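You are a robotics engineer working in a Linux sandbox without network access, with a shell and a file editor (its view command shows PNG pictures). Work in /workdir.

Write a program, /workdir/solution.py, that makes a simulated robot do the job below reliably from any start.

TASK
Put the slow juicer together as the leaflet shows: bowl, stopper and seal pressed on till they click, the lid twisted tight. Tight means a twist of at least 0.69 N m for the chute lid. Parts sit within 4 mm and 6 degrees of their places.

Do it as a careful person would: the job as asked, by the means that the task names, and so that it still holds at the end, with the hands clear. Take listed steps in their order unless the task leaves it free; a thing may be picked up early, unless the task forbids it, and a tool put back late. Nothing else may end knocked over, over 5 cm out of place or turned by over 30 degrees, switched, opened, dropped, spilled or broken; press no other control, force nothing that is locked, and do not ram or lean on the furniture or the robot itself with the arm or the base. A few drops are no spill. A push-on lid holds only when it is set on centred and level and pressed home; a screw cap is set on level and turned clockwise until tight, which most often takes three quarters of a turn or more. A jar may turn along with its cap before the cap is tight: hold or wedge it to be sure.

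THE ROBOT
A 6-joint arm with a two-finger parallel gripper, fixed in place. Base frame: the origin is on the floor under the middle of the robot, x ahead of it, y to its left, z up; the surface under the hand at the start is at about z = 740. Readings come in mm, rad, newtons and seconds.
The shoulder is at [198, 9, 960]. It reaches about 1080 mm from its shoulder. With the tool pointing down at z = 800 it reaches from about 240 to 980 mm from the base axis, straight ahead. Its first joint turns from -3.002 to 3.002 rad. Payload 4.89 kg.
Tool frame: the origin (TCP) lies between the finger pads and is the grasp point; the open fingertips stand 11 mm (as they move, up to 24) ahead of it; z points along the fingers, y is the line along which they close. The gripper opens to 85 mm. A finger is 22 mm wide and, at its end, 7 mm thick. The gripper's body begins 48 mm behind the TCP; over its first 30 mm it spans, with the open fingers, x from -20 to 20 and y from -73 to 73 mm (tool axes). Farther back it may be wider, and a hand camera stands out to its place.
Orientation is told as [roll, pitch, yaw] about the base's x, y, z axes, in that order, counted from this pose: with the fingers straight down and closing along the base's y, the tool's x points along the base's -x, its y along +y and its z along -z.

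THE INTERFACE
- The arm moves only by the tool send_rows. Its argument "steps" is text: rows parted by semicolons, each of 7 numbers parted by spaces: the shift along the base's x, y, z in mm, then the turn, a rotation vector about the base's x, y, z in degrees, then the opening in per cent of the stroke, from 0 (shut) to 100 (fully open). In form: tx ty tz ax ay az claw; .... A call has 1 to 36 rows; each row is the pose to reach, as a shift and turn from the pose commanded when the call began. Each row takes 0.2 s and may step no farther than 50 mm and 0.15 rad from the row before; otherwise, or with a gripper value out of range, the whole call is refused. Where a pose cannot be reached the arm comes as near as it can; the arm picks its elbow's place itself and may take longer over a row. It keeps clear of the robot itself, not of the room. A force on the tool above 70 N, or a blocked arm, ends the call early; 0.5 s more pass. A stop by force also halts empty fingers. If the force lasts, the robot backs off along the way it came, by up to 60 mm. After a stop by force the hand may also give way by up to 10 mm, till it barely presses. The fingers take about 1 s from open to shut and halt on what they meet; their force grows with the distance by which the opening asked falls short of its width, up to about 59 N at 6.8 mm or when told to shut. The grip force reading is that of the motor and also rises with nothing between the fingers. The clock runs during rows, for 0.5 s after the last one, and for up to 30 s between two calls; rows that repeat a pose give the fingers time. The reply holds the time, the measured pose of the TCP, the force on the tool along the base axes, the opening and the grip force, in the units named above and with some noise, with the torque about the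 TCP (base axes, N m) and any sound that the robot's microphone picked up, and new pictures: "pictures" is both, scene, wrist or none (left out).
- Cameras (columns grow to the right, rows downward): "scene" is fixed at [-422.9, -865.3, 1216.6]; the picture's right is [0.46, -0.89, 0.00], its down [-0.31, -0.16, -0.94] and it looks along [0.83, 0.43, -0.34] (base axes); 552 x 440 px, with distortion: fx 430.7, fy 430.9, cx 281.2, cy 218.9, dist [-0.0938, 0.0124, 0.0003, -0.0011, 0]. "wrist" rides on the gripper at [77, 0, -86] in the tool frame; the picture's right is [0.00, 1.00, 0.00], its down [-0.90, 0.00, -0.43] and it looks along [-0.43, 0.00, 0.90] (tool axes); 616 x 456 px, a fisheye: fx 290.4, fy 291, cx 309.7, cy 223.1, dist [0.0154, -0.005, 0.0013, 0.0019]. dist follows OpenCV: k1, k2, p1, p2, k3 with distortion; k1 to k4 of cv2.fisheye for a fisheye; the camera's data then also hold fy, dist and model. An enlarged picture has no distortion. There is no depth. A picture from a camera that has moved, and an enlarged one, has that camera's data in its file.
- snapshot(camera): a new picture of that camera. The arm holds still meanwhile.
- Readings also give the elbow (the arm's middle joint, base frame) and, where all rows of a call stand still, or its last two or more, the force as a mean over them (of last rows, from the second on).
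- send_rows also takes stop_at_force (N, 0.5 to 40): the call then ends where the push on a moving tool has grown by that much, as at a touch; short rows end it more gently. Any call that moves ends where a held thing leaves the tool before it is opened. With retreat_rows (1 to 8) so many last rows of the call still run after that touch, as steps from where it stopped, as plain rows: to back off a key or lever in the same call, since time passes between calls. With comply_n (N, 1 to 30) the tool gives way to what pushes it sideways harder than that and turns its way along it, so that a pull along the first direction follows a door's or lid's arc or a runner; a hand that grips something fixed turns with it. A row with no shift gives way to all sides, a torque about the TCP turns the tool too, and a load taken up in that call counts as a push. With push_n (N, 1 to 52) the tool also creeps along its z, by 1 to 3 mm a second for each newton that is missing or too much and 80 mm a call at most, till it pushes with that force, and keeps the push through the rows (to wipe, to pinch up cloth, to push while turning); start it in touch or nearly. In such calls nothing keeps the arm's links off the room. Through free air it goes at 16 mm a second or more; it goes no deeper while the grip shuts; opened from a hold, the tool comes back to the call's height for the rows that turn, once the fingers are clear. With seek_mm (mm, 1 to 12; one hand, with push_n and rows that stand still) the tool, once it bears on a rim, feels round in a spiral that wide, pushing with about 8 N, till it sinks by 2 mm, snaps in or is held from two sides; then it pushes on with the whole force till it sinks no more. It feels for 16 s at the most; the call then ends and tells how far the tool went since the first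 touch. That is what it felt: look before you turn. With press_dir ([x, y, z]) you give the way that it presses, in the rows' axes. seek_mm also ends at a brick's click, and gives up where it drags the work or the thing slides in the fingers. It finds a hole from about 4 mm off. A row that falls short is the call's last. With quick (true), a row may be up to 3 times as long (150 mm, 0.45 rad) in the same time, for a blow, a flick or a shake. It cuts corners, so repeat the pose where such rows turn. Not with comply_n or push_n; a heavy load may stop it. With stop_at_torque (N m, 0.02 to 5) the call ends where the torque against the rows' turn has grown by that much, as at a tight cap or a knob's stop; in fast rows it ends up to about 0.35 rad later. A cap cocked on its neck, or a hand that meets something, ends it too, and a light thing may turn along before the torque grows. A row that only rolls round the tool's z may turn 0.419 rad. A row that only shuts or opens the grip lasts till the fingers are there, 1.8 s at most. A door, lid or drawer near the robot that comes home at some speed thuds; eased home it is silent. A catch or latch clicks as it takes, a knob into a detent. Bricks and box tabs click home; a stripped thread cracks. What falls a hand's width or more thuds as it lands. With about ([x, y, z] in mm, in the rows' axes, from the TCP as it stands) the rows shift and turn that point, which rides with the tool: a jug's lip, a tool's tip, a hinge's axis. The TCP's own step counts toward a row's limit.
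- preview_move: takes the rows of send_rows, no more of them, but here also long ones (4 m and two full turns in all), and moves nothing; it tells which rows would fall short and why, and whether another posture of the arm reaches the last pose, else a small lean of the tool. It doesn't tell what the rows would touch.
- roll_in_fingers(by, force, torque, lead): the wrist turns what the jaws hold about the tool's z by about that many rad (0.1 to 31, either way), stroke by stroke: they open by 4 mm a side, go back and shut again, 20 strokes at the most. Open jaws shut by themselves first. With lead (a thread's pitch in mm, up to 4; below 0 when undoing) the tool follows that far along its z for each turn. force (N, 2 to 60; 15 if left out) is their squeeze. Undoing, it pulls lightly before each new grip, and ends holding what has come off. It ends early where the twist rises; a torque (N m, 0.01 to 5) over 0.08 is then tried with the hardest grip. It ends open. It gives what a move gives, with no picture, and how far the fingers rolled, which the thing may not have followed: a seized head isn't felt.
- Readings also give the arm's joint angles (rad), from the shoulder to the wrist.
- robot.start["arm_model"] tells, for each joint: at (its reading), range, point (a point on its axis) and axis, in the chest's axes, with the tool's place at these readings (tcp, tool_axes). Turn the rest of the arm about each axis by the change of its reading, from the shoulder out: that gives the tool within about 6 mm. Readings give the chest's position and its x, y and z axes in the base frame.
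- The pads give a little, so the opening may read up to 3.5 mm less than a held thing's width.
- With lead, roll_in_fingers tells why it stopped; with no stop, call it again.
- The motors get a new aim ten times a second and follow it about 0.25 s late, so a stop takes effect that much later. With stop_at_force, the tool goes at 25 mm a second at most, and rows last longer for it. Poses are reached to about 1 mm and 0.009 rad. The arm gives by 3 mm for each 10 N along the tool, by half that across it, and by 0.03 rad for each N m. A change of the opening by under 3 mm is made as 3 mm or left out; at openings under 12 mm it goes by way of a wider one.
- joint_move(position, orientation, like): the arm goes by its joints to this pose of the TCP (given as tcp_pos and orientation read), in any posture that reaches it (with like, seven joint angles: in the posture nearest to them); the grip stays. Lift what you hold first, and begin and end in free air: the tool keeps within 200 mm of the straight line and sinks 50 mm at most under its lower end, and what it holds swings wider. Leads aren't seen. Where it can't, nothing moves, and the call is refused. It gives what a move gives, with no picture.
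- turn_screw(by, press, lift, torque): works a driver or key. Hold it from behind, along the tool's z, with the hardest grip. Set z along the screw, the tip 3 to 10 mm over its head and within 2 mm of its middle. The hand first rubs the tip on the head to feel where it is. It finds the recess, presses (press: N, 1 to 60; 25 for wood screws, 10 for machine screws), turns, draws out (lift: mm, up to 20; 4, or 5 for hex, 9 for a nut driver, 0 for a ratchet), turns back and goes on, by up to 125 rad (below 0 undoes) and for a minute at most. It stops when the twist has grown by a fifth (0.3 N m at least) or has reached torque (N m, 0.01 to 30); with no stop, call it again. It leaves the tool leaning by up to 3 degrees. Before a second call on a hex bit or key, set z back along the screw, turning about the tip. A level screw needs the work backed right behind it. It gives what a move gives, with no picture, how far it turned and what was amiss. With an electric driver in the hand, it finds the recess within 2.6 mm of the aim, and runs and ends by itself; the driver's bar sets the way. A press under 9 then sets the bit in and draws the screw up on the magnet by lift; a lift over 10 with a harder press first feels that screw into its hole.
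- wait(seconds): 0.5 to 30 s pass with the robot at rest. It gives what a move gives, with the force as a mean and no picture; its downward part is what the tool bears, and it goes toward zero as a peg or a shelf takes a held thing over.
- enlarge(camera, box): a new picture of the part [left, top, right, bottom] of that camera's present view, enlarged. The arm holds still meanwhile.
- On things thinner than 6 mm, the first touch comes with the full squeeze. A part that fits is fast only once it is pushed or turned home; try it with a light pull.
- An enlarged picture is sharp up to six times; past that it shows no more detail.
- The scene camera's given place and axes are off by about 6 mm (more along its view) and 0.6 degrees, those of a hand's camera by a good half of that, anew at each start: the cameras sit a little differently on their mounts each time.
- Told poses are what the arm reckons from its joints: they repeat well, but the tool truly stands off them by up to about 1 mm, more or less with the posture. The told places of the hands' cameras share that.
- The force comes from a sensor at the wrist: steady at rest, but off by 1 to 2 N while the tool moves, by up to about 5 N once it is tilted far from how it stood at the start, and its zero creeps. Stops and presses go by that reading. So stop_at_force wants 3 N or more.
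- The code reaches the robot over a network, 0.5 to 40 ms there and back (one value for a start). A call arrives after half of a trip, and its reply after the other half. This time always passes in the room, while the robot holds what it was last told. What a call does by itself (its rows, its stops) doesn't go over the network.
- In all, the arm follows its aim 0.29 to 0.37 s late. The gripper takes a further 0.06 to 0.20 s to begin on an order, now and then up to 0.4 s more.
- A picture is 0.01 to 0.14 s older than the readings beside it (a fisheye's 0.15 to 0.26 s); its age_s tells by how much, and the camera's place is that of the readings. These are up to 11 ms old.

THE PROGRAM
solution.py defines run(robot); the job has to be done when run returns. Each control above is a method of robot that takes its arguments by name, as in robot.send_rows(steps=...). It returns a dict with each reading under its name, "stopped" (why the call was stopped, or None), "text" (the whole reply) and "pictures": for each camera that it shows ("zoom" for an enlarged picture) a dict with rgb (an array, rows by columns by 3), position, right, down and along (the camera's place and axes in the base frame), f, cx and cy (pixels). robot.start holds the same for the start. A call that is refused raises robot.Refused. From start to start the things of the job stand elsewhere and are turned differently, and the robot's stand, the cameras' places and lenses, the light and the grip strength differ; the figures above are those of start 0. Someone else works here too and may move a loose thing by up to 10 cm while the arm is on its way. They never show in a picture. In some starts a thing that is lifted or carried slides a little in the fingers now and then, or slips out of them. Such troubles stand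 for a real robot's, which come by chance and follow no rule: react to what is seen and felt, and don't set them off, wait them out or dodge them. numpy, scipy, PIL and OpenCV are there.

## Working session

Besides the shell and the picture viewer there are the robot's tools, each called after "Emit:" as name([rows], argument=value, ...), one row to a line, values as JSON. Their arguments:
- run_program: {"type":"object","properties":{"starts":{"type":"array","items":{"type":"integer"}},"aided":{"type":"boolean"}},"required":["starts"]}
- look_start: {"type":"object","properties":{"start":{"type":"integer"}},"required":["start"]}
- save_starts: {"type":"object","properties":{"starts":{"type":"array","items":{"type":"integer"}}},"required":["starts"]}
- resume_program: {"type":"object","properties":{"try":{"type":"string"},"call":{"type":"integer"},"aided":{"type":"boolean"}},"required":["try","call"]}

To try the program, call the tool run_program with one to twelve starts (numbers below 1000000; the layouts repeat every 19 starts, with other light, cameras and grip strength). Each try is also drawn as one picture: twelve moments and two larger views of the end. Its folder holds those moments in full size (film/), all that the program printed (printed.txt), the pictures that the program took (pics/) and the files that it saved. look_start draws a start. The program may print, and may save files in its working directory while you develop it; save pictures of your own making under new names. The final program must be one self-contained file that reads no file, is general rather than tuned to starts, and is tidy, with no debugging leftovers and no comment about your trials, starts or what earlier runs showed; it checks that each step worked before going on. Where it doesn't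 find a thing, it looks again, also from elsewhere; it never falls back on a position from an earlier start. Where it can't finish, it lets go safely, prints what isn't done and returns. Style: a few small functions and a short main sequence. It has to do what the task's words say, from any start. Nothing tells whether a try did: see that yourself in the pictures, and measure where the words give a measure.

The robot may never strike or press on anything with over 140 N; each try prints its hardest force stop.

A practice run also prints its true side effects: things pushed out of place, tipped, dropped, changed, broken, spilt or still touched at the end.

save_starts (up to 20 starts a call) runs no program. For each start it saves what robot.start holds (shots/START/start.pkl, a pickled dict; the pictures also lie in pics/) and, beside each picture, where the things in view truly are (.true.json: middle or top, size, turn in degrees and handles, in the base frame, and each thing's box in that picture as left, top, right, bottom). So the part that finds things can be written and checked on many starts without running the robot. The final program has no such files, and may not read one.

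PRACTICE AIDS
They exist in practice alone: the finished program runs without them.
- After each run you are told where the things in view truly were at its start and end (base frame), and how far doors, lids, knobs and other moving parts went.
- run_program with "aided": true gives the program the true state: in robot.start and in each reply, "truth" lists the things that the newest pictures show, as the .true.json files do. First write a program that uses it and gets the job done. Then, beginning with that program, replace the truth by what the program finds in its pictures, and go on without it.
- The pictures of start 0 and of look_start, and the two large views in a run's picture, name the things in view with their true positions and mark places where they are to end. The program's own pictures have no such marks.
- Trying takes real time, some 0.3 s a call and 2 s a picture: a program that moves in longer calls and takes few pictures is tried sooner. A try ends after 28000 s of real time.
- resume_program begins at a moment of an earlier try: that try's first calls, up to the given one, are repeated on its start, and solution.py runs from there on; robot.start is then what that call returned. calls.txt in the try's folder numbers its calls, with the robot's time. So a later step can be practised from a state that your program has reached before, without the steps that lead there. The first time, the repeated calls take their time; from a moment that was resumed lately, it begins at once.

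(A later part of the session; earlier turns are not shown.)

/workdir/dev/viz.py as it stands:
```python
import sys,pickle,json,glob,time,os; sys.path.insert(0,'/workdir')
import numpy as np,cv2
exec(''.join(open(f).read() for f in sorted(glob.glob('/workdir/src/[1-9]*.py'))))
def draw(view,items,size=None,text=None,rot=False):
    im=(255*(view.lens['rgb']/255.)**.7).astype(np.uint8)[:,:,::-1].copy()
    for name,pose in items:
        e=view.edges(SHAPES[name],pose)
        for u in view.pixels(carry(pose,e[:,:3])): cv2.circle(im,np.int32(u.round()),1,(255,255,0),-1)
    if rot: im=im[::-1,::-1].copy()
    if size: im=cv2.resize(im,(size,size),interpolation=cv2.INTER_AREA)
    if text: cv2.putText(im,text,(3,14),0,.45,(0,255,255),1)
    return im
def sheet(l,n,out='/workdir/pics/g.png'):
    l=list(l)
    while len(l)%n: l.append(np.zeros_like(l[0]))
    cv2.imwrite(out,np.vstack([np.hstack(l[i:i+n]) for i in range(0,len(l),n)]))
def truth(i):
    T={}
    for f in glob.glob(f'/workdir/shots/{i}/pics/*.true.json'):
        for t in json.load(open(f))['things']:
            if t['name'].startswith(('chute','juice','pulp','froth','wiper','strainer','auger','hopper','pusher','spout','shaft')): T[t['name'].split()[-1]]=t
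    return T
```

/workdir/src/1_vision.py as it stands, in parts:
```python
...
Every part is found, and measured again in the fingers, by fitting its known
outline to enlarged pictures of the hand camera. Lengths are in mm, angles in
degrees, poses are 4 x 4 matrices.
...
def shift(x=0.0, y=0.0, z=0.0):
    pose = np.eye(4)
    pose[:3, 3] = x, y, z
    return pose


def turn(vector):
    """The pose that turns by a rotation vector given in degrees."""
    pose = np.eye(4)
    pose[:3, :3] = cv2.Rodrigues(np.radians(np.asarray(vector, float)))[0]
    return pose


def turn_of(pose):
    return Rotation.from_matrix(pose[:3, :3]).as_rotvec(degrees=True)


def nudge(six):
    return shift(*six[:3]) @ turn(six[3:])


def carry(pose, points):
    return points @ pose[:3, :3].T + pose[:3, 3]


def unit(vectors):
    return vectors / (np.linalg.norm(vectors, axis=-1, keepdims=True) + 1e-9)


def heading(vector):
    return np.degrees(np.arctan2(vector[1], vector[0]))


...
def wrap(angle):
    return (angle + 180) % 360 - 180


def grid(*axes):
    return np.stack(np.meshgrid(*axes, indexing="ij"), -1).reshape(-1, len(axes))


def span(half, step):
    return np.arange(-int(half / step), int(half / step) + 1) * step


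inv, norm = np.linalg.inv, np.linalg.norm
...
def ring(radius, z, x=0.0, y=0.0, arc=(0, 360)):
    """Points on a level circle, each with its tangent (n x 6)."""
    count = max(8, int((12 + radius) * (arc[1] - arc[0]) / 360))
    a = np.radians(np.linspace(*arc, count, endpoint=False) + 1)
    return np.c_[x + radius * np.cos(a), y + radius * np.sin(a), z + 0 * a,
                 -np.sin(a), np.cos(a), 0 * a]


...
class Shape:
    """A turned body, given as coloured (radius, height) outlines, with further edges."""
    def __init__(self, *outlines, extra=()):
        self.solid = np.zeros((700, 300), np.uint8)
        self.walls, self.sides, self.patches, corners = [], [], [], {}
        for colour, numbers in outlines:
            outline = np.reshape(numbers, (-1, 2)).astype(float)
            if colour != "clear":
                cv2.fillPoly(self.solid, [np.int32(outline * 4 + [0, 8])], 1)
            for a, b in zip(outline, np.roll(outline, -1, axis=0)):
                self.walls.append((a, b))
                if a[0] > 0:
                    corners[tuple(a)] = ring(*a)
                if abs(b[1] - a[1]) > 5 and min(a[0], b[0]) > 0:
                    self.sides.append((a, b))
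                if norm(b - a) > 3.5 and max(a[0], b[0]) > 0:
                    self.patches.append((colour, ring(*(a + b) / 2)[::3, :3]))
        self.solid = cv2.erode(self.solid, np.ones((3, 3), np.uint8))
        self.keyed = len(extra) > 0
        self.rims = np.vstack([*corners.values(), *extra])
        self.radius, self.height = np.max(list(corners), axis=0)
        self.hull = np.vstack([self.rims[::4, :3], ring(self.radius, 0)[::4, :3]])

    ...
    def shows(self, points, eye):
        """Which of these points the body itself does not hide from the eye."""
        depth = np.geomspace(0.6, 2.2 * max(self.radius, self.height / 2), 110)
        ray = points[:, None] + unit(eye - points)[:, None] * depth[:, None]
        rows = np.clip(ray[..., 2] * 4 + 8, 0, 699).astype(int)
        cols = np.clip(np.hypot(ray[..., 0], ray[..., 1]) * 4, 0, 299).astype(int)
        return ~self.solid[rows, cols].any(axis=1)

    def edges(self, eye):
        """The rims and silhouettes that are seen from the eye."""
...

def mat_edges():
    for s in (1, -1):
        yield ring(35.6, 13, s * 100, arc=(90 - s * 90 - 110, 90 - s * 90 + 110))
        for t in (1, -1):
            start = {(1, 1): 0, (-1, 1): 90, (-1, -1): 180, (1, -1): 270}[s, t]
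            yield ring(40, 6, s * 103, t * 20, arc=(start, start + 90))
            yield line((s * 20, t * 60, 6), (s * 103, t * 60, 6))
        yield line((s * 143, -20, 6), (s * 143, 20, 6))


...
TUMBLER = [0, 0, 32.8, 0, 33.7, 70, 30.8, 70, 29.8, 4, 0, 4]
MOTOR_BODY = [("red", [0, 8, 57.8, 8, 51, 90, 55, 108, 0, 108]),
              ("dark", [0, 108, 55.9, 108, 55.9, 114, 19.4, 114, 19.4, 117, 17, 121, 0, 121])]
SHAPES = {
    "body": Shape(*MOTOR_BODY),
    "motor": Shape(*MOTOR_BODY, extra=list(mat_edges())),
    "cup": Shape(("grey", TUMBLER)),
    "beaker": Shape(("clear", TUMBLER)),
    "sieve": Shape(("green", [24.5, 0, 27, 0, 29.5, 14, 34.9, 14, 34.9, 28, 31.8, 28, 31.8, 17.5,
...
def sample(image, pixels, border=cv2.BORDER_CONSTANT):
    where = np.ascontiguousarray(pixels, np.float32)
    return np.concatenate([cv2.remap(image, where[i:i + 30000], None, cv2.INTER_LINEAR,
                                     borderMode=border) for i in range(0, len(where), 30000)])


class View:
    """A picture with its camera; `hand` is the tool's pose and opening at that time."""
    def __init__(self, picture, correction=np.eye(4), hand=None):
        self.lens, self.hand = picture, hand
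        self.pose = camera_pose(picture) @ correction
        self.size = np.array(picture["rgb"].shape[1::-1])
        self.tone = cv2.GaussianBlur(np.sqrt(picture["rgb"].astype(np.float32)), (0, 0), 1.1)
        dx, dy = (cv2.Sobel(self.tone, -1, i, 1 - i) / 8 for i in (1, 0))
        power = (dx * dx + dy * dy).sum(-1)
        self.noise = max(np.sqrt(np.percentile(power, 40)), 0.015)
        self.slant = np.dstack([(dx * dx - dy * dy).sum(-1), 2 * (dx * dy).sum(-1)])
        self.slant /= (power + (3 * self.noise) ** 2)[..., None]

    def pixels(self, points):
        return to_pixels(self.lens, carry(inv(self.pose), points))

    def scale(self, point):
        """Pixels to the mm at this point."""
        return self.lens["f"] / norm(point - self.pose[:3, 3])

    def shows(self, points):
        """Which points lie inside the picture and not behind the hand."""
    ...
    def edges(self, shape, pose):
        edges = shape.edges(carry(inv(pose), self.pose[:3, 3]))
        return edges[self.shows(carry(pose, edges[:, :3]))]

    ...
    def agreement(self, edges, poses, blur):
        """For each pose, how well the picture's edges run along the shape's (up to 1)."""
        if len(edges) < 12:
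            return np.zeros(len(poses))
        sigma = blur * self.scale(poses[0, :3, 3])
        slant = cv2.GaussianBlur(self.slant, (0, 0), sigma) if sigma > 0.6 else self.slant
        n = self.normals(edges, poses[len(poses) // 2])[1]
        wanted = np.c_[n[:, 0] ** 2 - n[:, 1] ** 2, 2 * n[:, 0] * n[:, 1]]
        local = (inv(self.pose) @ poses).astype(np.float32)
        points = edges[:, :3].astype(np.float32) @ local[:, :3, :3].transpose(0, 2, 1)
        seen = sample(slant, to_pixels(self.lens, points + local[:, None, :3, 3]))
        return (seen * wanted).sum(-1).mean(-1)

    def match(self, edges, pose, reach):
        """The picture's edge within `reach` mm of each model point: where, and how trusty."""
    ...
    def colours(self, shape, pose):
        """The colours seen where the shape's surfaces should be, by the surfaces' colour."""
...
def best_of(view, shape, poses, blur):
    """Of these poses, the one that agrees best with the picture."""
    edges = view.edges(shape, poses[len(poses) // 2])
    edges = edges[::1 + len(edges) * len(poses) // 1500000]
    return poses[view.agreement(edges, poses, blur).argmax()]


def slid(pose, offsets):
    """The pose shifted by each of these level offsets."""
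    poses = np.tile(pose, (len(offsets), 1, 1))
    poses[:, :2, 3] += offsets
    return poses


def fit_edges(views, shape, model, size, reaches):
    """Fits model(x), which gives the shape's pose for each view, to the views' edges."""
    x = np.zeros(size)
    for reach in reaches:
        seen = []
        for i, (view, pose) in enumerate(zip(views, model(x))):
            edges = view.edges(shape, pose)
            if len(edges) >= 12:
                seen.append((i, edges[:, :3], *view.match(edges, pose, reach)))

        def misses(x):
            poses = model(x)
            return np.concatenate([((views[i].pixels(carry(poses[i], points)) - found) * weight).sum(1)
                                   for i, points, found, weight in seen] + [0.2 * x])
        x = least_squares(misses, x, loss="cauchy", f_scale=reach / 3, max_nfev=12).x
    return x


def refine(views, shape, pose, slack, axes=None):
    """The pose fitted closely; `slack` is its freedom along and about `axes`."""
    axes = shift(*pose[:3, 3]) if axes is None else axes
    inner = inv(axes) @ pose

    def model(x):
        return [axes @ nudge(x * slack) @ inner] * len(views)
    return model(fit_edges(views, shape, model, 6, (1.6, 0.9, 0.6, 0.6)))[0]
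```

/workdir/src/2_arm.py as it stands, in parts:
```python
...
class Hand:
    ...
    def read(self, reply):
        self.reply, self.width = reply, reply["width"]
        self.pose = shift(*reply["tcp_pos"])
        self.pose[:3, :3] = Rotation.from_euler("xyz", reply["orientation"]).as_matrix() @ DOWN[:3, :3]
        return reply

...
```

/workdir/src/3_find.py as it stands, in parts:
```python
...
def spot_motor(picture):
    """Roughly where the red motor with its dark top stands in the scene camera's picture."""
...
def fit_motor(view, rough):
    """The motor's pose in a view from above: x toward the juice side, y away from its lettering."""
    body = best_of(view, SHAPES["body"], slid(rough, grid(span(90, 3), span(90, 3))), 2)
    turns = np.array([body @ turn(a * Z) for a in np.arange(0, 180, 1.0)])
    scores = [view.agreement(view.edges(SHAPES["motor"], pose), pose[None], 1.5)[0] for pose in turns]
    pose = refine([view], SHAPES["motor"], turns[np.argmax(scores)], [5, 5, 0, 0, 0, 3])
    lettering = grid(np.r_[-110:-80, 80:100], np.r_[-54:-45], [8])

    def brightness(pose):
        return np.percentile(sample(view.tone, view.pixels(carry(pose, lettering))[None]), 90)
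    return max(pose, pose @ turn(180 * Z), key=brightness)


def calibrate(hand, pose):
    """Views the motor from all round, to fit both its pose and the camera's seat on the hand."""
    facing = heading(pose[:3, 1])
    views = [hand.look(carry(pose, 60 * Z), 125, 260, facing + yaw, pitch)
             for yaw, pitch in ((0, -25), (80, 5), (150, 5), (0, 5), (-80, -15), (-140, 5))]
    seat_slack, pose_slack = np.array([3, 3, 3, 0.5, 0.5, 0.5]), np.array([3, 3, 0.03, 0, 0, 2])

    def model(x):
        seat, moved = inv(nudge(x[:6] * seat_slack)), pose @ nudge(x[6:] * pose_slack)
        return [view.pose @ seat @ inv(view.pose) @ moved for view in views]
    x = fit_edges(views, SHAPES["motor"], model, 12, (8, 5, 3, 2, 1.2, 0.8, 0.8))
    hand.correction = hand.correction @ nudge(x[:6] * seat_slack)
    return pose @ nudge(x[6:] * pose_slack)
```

View /workdir/pics/g.png

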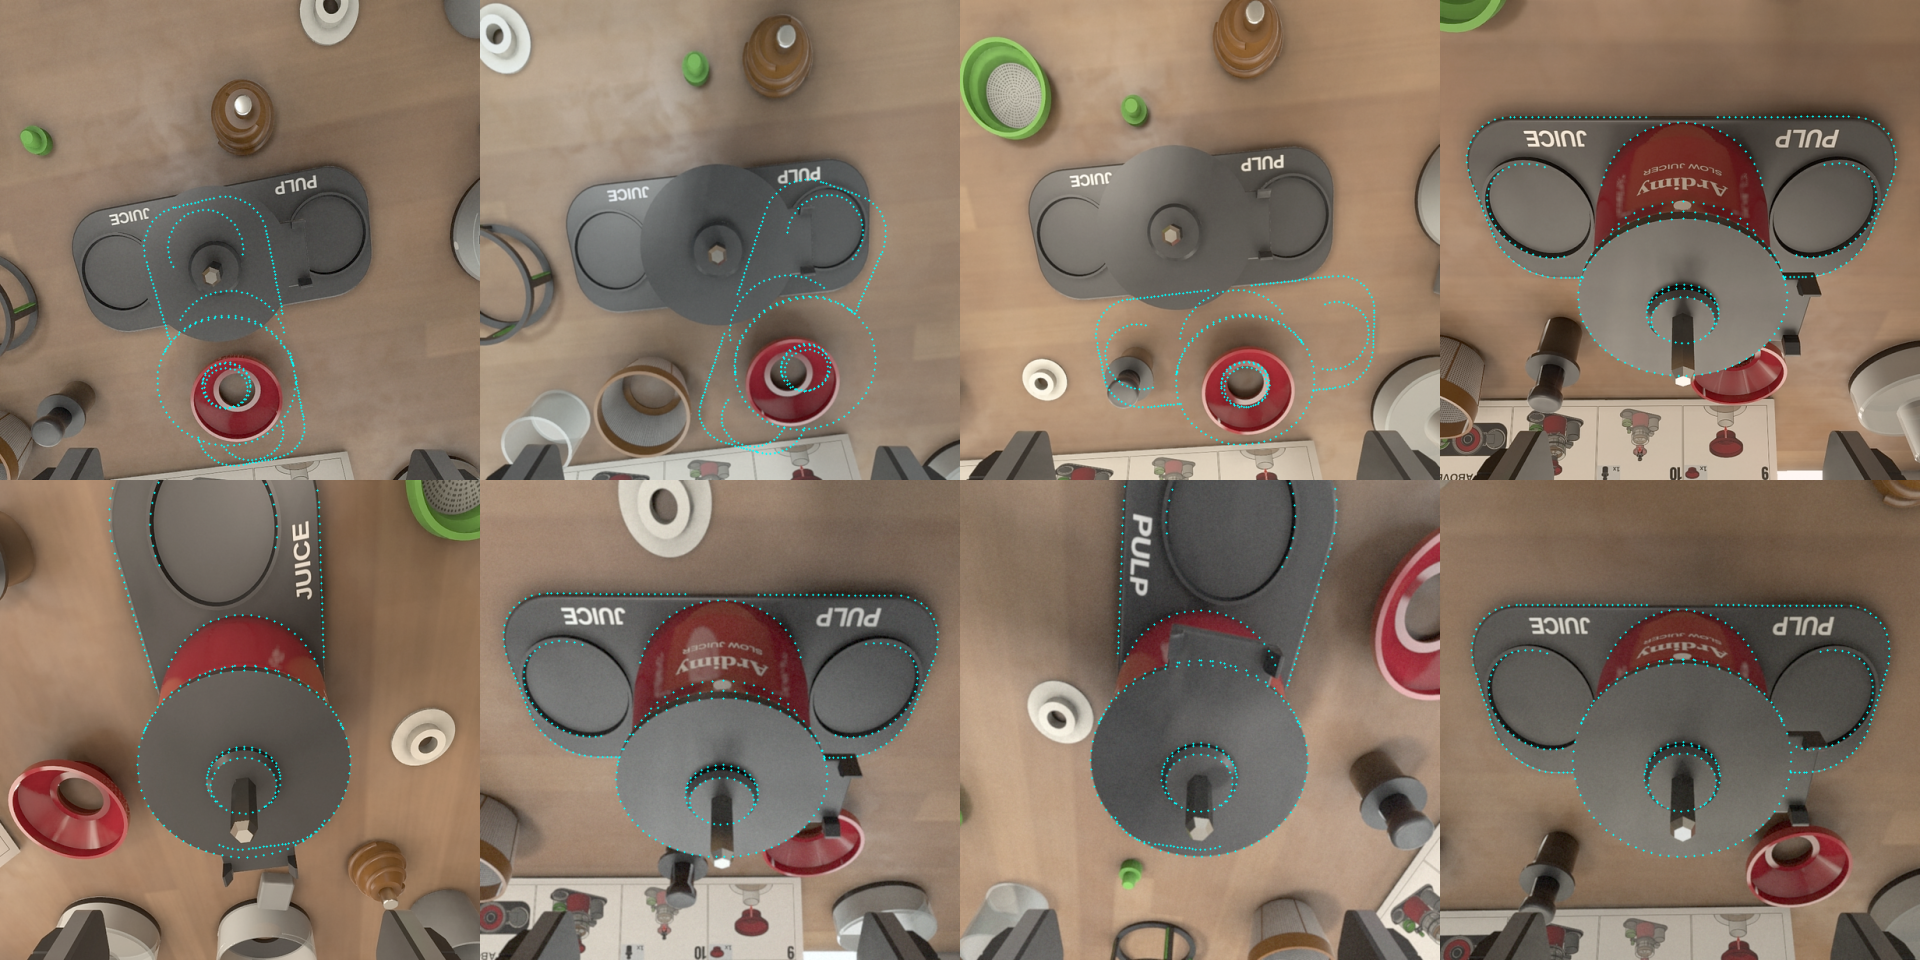

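```bash
cd /workdir; python3 - <<'E'
s=open('src/1_vision.py').read()
s=s.replace('''def fit_edges(views, shape, model, size, reaches):
    """Fits model(x), which gives the shape's pose for each view, to the views' edges."""
    x = np.zeros(size)
    for reach in reaches:
        seen = []
        for i, (view, pose) in enumerate(zip(views, model(x))):''','''def fit_edges(views, shape, model, size, reaches, poses=None):
    """Fits model(x), which gives the shape's pose for each view, to the views' edges."""
    x = np.zeros(size)
    for reach in reaches:
        seen = []
        for i, (view, pose) in enumerate(zip(views, poses or model(x))):''')
s=s.replace('''            poses = model(x)
            return np.concatenate([((views[i].pixels(carry(poses[i], points)) - found) * weight).sum(1)
                                   for i, points, found, weight in seen] + [0.2 * x])
        x = least_squares(misses, x, loss="cauchy", f_scale=reach / 3, max_nfev=12).x
''','''            trial = model(x)
            off = np.concatenate([((views[i].pixels(carry(trial[i], points)) - found) * weight).sum(1)
                                  for i, points, found, weight in seen] + [[0]]) * 3 / reach
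            return np.r_[off / (1 + off * off) ** 0.3, x]
        x, poses = least_squares(misses, x, max_nfev=15).x, None
''')
s=s.replace('''def mat_edges():
    for s in (1, -1):
        yield ring(35.6, 13, s * 100, arc=(90 - s * 90 - 110, 90 - s * 90 + 110))
        for t''','''def mat_rings():
    for s, radius in itertools.product((1, -1), (35.6, 38.4)):
        yield ring(radius, 13, s * 100, arc=(-90 * s - 30, -90 * s + 210))


def mat_edges():
    yield from mat_rings()
    for s in (1, -1):
        for t''')
s=s.replace('''    "motor": Shape(*MOTOR_BODY, extra=list(mat_edges())),''','''    "motor": Shape(*MOTOR_BODY, extra=list(mat_rings())),
    "mat": Shape(*MOTOR_BODY, extra=list(mat_edges())),''')
s=s.replace('''def slid(pose''','''def best_turned(view, shape, pose, turns, offsets, blur):
    """The best of the pose's turns about the vertical, each shifted by each level offset."""
    upright, best = shift(*pose[:3, 3]), []
    for angle in turns:
        poses = slid(upright @ turn(angle * Z) @ inv(upright) @ pose, offsets)
        scores = view.agreement(view.edges(shape, poses[len(poses) // 2]), poses, blur)
        best.append((scores.max(), poses[scores.argmax()]))
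    return max(best, key=lambda found: found[0])[1]


def slid(pose''')
s=s.replace('''        slant = cv2.GaussianBlur(self.slant, (0, 0), sigma) if sigma > 0.6 else self.slant
''','''        if sigma not in self.blurred:
            self.blurred[sigma] = cv2.GaussianBlur(self.slant, (0, 0), sigma + 0.1)
''').replace("sigma = blur * self.scale(poses[0, :3, 3])","sigma = round(2 * blur * self.scale(poses[len(poses) // 2, :3, 3])) / 2").replace("sample(slant,","sample(self.blurred[sigma],")
s=s.replace("self.lens, self.hand = picture, hand","self.lens, self.hand, self.blurred = picture, hand, {}")
s=s.replace('''        self.slant /= (power + (3 * self.noise) ** 2)[..., None]''','''        self.slant /= (power + np.float32(3 * self.noise) ** 2)[..., None]''')
open('src/1_vision.py','w').write(s)
s=open('src/3_find.py').read()
a=s.index('    body = best_of(view, SHAPES["body"], slid(rough'); b=s.index('    lettering =')
s=s[:a]+'''    pose = best_turned(view, SHAPES["mat"], rough, np.arange(0, 180, 3), grid(span(72, 4), span(72, 4)), 3)
    pose = best_turned(view, SHAPES["mat"], pose, span(3, 0.5), grid(span(5, 1), span(5, 1)), 1)
'''+s[b:]
a=s.index('def calibrate')
s=s[:a]+'''def calibrate(views, pose):
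    """Fits both the motor's pose and the camera's seat on the hand to views from all round."""
    seat_slack, pose_slack = np.array([3, 3, 3, 0.4, 0.4, 0.4]), np.array([5, 5, 0, 0, 0, 2])

    def model(x):
        seat, moved = inv(nudge(x[:6] * seat_slack)), pose @ nudge(x[6:] * pose_slack)
        return [view.pose @ seat @ inv(view.pose) @ moved for view in views]

    def alone(view):
        offsets = grid(span(16, 1), span(16, 1))
        rough = best_of(view, SHAPES["mat"], slid(pose, offsets), 1.5)
        return refine([view], SHAPES["mat"], rough, [3, 3, 4, 0.4, 0.4, 1], reaches=(4, 3, 2, 1.5))
    first = fit_edges(views, SHAPES["mat"], model, 12, (2, 2, 1.5), [alone(view) for view in views])
    x = fit_edges(views, SHAPES["motor"], model, 12, (1.2, 0.9, 0.7), model(first))
    return nudge(x[:6] * seat_slack), pose @ nudge(x[6:] * pose_slack)
'''
open('src/3_find.py','w').write(s)
s=open('src/1_vision.py').read()
s=s.replace("def refine(views, shape, pose, slack, axes=None):","def refine(views, shape, pose, slack, axes=None, reaches=(1.6, 0.9, 0.6, 0.6)):").replace("model, 6, (1.6, 0.9, 0.6, 0.6))","model, 6, reaches)")
open('src/1_vision.py','w').write(s)
E
cat >> dev/viz.py <<'E'
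def tune(pairs,circles,reach=1.0,its=3):
    """pairs: (view,pose,shape); circles: (r,z,x,arc). prints refined r,z"""
    out=[]
    for r0,z0,x0,arc in circles:
        p=np.array([r0,z0,x0],float)
        for it in range(its):
            obs=[]
            for v,P,sh in pairs:
                e0=ring(r0,z0,x0,arc=arc); eye=carry(inv(P),v.pose[:3,3]); ok=sh.shows(e0[:,:3],eye)&v.shows(carry(P,e0[:,:3]))
                if ok.sum()<4: continue
                e0=e0[ok]; rad=unit((e0[:,:3]-[x0,0,0])*[1,1,0]); mk=lambda p,e0=e0,rad=rad:e0[:,:3]+rad*(p[0]-r0)+[p[2]-x0,0,p[1]-z0]
                obs.append((v,P,mk,*v.match(np.c_[mk(p),e0[:,3:]],P,reach*(1-.25*it))))
            if not obs: break
            f=lambda q:np.concatenate([((v.pixels(carry(P,mk(q)))-fd)*w).sum(1) for v,P,mk,fd,w in obs]+[(q-[r0,z0,x0])*[.3,.3,.3 if x0 else 100]])
            r=least_squares(f,p,loss='cauchy',f_scale=.2); p=r.x
        if obs:
            tr=np.concatenate([norm(w,axis=1)*v.scale(P[:3,3]) for v,P,mk,fd,w in obs])
            out.append(f"({r0},{z0})->({p[0]:.2f},{p[1]:.2f}{f',x{p[2]:.2f}' if x0 else ''}) n{len(tr)} t{tr.mean():.2f} e{np.median(abs(r.fun)):.2f}")
    return out
E
cat > /tmp/t.py <<'E'
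exec(open('/workdir/dev/viz.py').read())
pairs=[]
for f in sorted(glob.glob('runs/01[12]_start*/survey.pkl')):
    i=int(f.split('start')[1].split('/')[0]); M,C,pics=pickle.load(open(f,'rb')); s=pickle.load(open(f'shots/{i}/start.pkl','rb'))
    t0=time.time(); P=fit_motor(View(pics[0][0],np.eye(4),pics[0][1]),spot_motor(s['pictures']['scene'])); t1=time.time()
    if i in(9,14,17): print(i,P[:2,3],heading(P[:3,0])); continue
    V=[View(p,np.eye(4),h) for p,h in pics[1:7]]; C,Q=calibrate(V,P)
    V=[View(p,C,h) for p,h in pics[1:7]]
    print(i,P[:2,3].round(1),Q[:2,3].round(1),heading(Q[:3,0]).round(2),C[:3,3].round(2),turn_of(C).round(2),[round(float(v.agreement(v.edges(SHAPES['motor'],Q),Q[None],0)[0]),2) for v in V],round(t1-t0,1),round(time.time()-t1,1))
    pairs+=[(v,Q,SHAPES['motor']) for v in V]; pickle.dump((Q,C,pics),open(f'/tmp/sv{i}.pkl','wb'))
A=(0,360)
print('\n'.join(tune(pairs,[(55.9,114,0,A),(55.9,108,0,A),(57.8,8,0,A),(19.4,114,0,A),(19.4,117,0,A),(17,121,0,A),(35.6,13,100,A),(35.6,13,-100,A),(38.4,13,100,A),(38.4,13,-100,A),(35.6,8,100,A)],1.5)))
E
python3 /tmp/t.py
```

```text
2 [ 499. -547.] [ 501.4 -545.6] -135.4 [ 1.35  0.27 -1.11] [ 0.06 -0.12  0.27] [0.69, 0.69, 0.56, 0.67, 0.66, 0.6] 2.9 1.6
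0 [ 397. -509.] [ 395.7 -509. ] -134.58 [-2.15 -1.05 -1.02] [ 0.08  0.28 -0.32] [0.76, 0.79, 0.68, 0.72, 0.72, 0.7] 2.5 1.5
1 [ 533. -440.] [ 536.5 -437.8] -134.29 [ 0.7   1.47 -2.73] [ 0.01  0.93 -0.69] [0.72, 0.78, 0.67, 0.72, 0.71, 0.69] 2.6 1.4
10 [ 466. -439.] [ 466.2 -439.3] -134.95 [ 1.05 -2.15 -0.33] [-0.34 -0.22 -0.18] [0.75, 0.78, 0.69, 0.74, 0.72, 0.72] 2.6 1.7
11 [ 538. -365.] [ 537.7 -367.1] -134.67 [-0.77 -0.14  2.79] [-0.07 -0.01 -0.2 ] [0.75, 0.78, 0.7, 0.76, 0.71, 0.74] 2.5 1.5
13 [ 602. -511.] [ 607.6 -508.3] -135.47 [ 4.47  0.51 -0.41] [-0.19  0.17  0.29] [0.74, 0.78, 0.66, 0.73, 0.68, 0.66] 2.5 1.5
14 [ 465. -507.] -135.00000000000003
16 [ 569. -544.] [ 572.  -544.2] -134.6 [ 0.93  1.13 -1.18] [-0.18  0.24 -0.34] [0.69, 0.72, 0.6, 0.69, 0.58, 0.69] 2.6 1.4
17 [ 430. -469.] -134.0
18 [ 503. -401.] [ 502.2 -403.2] -134.38 [-3.42 -0.72  3.41] [-0.16  0.55 -0.53] [0.67, 0.71, 0.6, 0.65, 0.65, 0.66] 2.5 1.5
3 [790. -34.] [790.3 -29. ] -90.6 [ 4.98 -2.99  4.56] [-0.13 -0.2   0.61] [0.72, 0.76, 0.66, 0.72, 0.71, 0.71] 2.6 1.7
5 [ 571. -474.] [ 572.4 -474.1] -135.02 [ 0.12 -0.51  2.08] [-0.08  0.19 -0.13] [0.68, 0.67, 0.59, 0.66, 0.66, 0.65] 2.5 1.5
9 [ 363. -473.] -135.00000000000003
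(55.9,114)->(55.92,113.87) n4020 t0.41 e0.04
(55.9,108)->(55.89,108.28) n1450 t0.38 e0.04
(57.8,8)->(57.91,8.39) n1503 t0.64 e0.07
(19.4,114)->(19.48,114.04) n901 t0.45 e0.04
(19.4,117)->(19.50,117.86) n1441 t0.46 e0.05
(17,121)->(16.92,120.62) n1740 t0.39 e0.04
(35.6,13)->(35.84,12.66,x100.87) n1910 t0.69 e0.08
(35.6,13)->(35.81,12.70,x-100.89) n1902 t0.61 e0.07
(38.4,13)->(37.91,12.91,x100.84) n2027 t0.42 e0.01
(38.4,13)->(37.91,12.84,x-100.85) n2003 t0.45 e0.01
(35.6,8)->(35.42,8.05,x99.82) n1907 t0.61 e0.09
```

```bash
cd /workdir; python3 - <<'E'
s=open('src/1_vision.py').read()
s=s.replace("(35.6, 38.4)):\n        yield ring(radius, 13, s * 100,","(35.85, 37.9)):\n        yield ring(radius, 12.9, s * 100.9,")
s=s.replace("55.9, 114, 19.4, 114, 19.4, 117, 17, 121, 0, 121]","55.9, 114, 19.5, 114, 19.5, 118, 17, 120.8, 0, 120.8]").replace("57.8, 8, 51, 90, 55, 108","57.9, 8, 51, 90, 55.9, 108")
s=s.replace("        self.keyed = len(extra) > 0\n","        self.round = Shape(*outlines) if len(extra) else self\n")
open('src/1_vision.py','w').write(s)
E
cat > src/4_parts.py <<'E'


# ----------------------------------------------------------- finding the parts

ON_TABLE = [4, 4, 0, 0, 0, 0]


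def peaks(view, shape, rest, half, count):
    """The likeliest level shifts of this resting pose, by the picture's edges."""
    step = float(np.clip(half / 60, 1.5, 3))
    offsets = grid(span(half, step), span(half, step))
    edges = shape.edges(carry(inv(rest), view.pose[:3, 3]))
    scores = view.agreement(edges[::1 + len(edges) // 110], slid(rest, offsets), step / 2)
    for _ in range(count):
        best = offsets[scores.argmax()]
        scores[norm(offsets - best, axis=1) < 12] = -1
        yield slid(rest, best[None])[0]


def pin_down(view, shape, pose):
    """Fits a part on the table that is known to within a few mm."""
    near = grid(span(4, 0.8), span(4, 0.8))
    pose = best_of(view, shape.round, slid(pose, near), 0.5)
    if shape.round is shape:
        return refine([view], shape, pose, ON_TABLE)
    turns = np.array([pose @ turn(a * Z) for a in np.arange(0, 360, 1.5)])
    keys = shape.rims[len(shape.round.rims):]
    pose = max(turns, key=lambda p: view.agreement(keys, p[None], 0.8)[0])
    return refine([view], shape, pose, [4, 4, 0, 0, 0, 2])
E
cat > /tmp/t.py <<'E'
exec(open('/workdir/dev/viz.py').read())
N=['cup','beaker','sieve','bowl','seal','stopper','frame','basket','auger','lid','hopper','pusher']
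tiles=[(-260,-140),(-260,160),(0,170),(260,130),(260,-140),(0,-170)]
R=[]
for i in (2,3,5,18):
    M,C,pics=pickle.load(open(f'/tmp/sv{i}.pkl','rb')); T=truth(i); t0=time.time()
    V=[View(p,C,h) for p,h in pics[7:]]
    for n in N:
        sh=SHAPES[n]; st=shift(z=28)@turn(180*X) if n=='stopper' else np.eye(4)
        for v,t in zip(V,tiles):
            tab=np.median(v.tone.reshape(-1,3)[::7]**2,axis=0)
            for P in peaks(v,sh.round,M@shift(*t)@st,230,3):
                P=pin_down(v,sh,P); e=v.edges(sh,P); al=sh.edges(carry(inv(P),v.pose[:3,3]))
                R.append((i,n,norm(P[:2,3]-T[n]['centre'][:2]),v.agreement(e,P[None],0)[0],len(e)/len(al),v.colours(sh,P),tab,P,heading(P[:3,0])-T[n]['yaw']))
    print(i,time.time()-t0)
pickle.dump(R,open('/tmp/R.pkl','wb'))
for n in N:
    good=[r for r in R if r[1]==n and r[2]<5 and r[4]>.8]; bad=[r for r in R if r[1]==n and r[2]>=5 and r[4]>.8]
    print(n,len({r[0] for r in good}),'good',np.round(sorted(r[3] for r in good),2)[[0,len(good)//2,-1]],'err',np.round(max(r[2] for r in good),1),'bad',np.round(sorted(r[3] for r in bad)[-4:],2))
    for c in good[0][5]:
        x=np.vstack([np.log(r[5][c]/r[6]) for r in good if c in r[5]]); f=np.c_[x[:,0]-x[:,1],x[:,1]-x[:,2],x[:,1]]
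        print('     ',c,'r-g,g-b,g',*[np.percentile(f[:,k],[10,50,90]).round(2) for k in range(3)])
print([round(wrap(r[8]),1) for r in R if r[1]=='bowl' and r[2]<5],{tuple(np.log(r[6][:2]/r[6][1:]).round(2)) for r in R[::40]})
E
python3 /tmp/t.py
```

```text
2 23.301523208618164
3 22.8606059551239
5 22.92523193359375
18 23.56520414352417
cup 4 good [0.86 0.89 0.91] err 1.9 bad [0.72 0.76 0.79 0.82]
      grey r-g,g-b,g [-0.23 -0.2  -0.17] [-0.18 -0.14 -0.1 ] [-1.18 -0.61 -0.31]
beaker 4 good [0.58 0.66 0.76] err 2.6 bad [0.83 0.85 0.87 0.9 ]
      clear r-g,g-b,g [-0.23 -0.16 -0.06] [-0.18 -0.14 -0.02] [0.05 0.28 0.44]
sieve 4 good [0.68 0.9  0.92] err 3.4 bad [0.67 0.67 0.71 0.72]
      green r-g,g-b,g [-0.83 -0.75 -0.47] [0.31 0.66 0.84] [-0.24  0.16  0.48]
      grey r-g,g-b,g [-0.27 -0.25 -0.21] [-0.18 -0.17 -0.15] [0.16 0.37 0.64]
bowl 4 good [0.68 0.71 0.81] err 3.5 bad [0.42 0.43 0.45 0.46]
      dark r-g,g-b,g [-0.21 -0.17 -0.01] [-0.18 -0.14 -0.01] [-0.98 -0.53 -0.08]
      clear r-g,g-b,g [-0.22 -0.15 -0.08] [-0.16 -0.11 -0.05] [-0.44 -0.19  0.15]
seal 4 good [0.83 0.92 0.97] err 2.1 bad [0.5  0.53 0.53 0.58]
      white r-g,g-b,g [-0.22 -0.19 -0.17] [-0.17 -0.14 -0.09] [0.1  0.64 0.87]
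stopper 4 good [0.58 0.69 0.74] err 3.1 bad [0.71 0.78 0.78 0.81]
      green r-g,g-b,g [-0.79 -0.74 -0.43] [0.48 0.66 0.78] [-0.18  0.25  0.59]
frame 4 good [0.72 0.75 0.79] err 3.5 bad [0.51 0.52 0.54 0.56]
      dark r-g,g-b,g [-0.25 -0.17 -0.06] [-0.21 -0.13 -0.01] [-0.93 -0.5  -0.18]
basket 4 good [0.68 0.72 0.75] err 2.6 bad [0.55 0.59 0.61 0.62]
      brown r-g,g-b,g [-0.04  0.05  0.24] [-0.04  0.1   0.45] [-1.66 -0.77 -0.11]
      grey r-g,g-b,g [-0.22 -0.18 -0.02] [-0.17 -0.14  0.  ] [-0.57 -0.34 -0.12]
auger 4 good [0.56 0.67 0.7 ] err 2.9 bad [0.53 0.58 0.58 0.69]
      brown r-g,g-b,g [0.07 0.18 0.24] [0.06 0.26 0.44] [-0.82 -0.54 -0.16]
      steel r-g,g-b,g [-0.2  -0.17  0.24] [-0.17 -0.13  0.44] [-0.71  0.54  0.96]
lid 4 good [0.54 0.6  0.61] err 3.5 bad [0.41 0.43 0.45 0.48]
      dark r-g,g-b,g [-0.23 -0.14  0.03] [-0.18 -0.12  0.04] [-1.27  0.04  0.62]
      clear r-g,g-b,g [-0.23 -0.19 -0.1 ] [-0.17 -0.15 -0.08] [-0.2   0.27  0.65]
hopper 4 good [0.88 0.9  0.94] err 2.3 bad [0.56 0.56 0.58 0.58]
      red r-g,g-b,g [0.1  0.84 1.57] [-0.52 -0.25 -0.05] [-1.82 -0.98  0.1 ]
pusher 4 good [0.55 0.72 0.78] err 3.4 bad [0.59 0.59 0.6  0.63]
      dark r-g,g-b,g [-0.25 -0.15  0.03] [-0.2  -0.14  0.04] [-1.27 -0.49 -0.01]
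[np.float64(0.8), np.float64(-0.2), np.float64(-2.3), np.float64(-1.2), np.float64(0.5), np.float64(-0.2), np.float64(1.0), np.float64(0.6)] {(np.float32(0.21), np.float32(0.2)), (np.float32(0.26), np.float32(0.21)), (np.float32(0.2), np.float32(0.18)), (np.float32(0.29), np.float32(0.29)), (np.float32(0.22), np.float32(0.19)), (np.float32(0.25), np.float32(0.23)), (np.float32(0.26), np.float32(0.22)), (np.float32(0.2), np.float32(0.16)), (np.float32(0.25), np.float32(0.25)), (np.float32(0.26), np.float32(0.26)), (np.float32(0.18), np.float32(0.21)), (np.float32(0.22), np.float32(0.23)), (np.float32(0.22), np.float32(0.24)), (np.float32(0.23), np.float32(0.22)), (np.float32(0.27), np.float32(0.24)), (np.float32(0.28), np.float32(0.24)), (np.float32(0.27), np.float32(0.26)), (np.float32(0.24), np.float32(0.23))}
```

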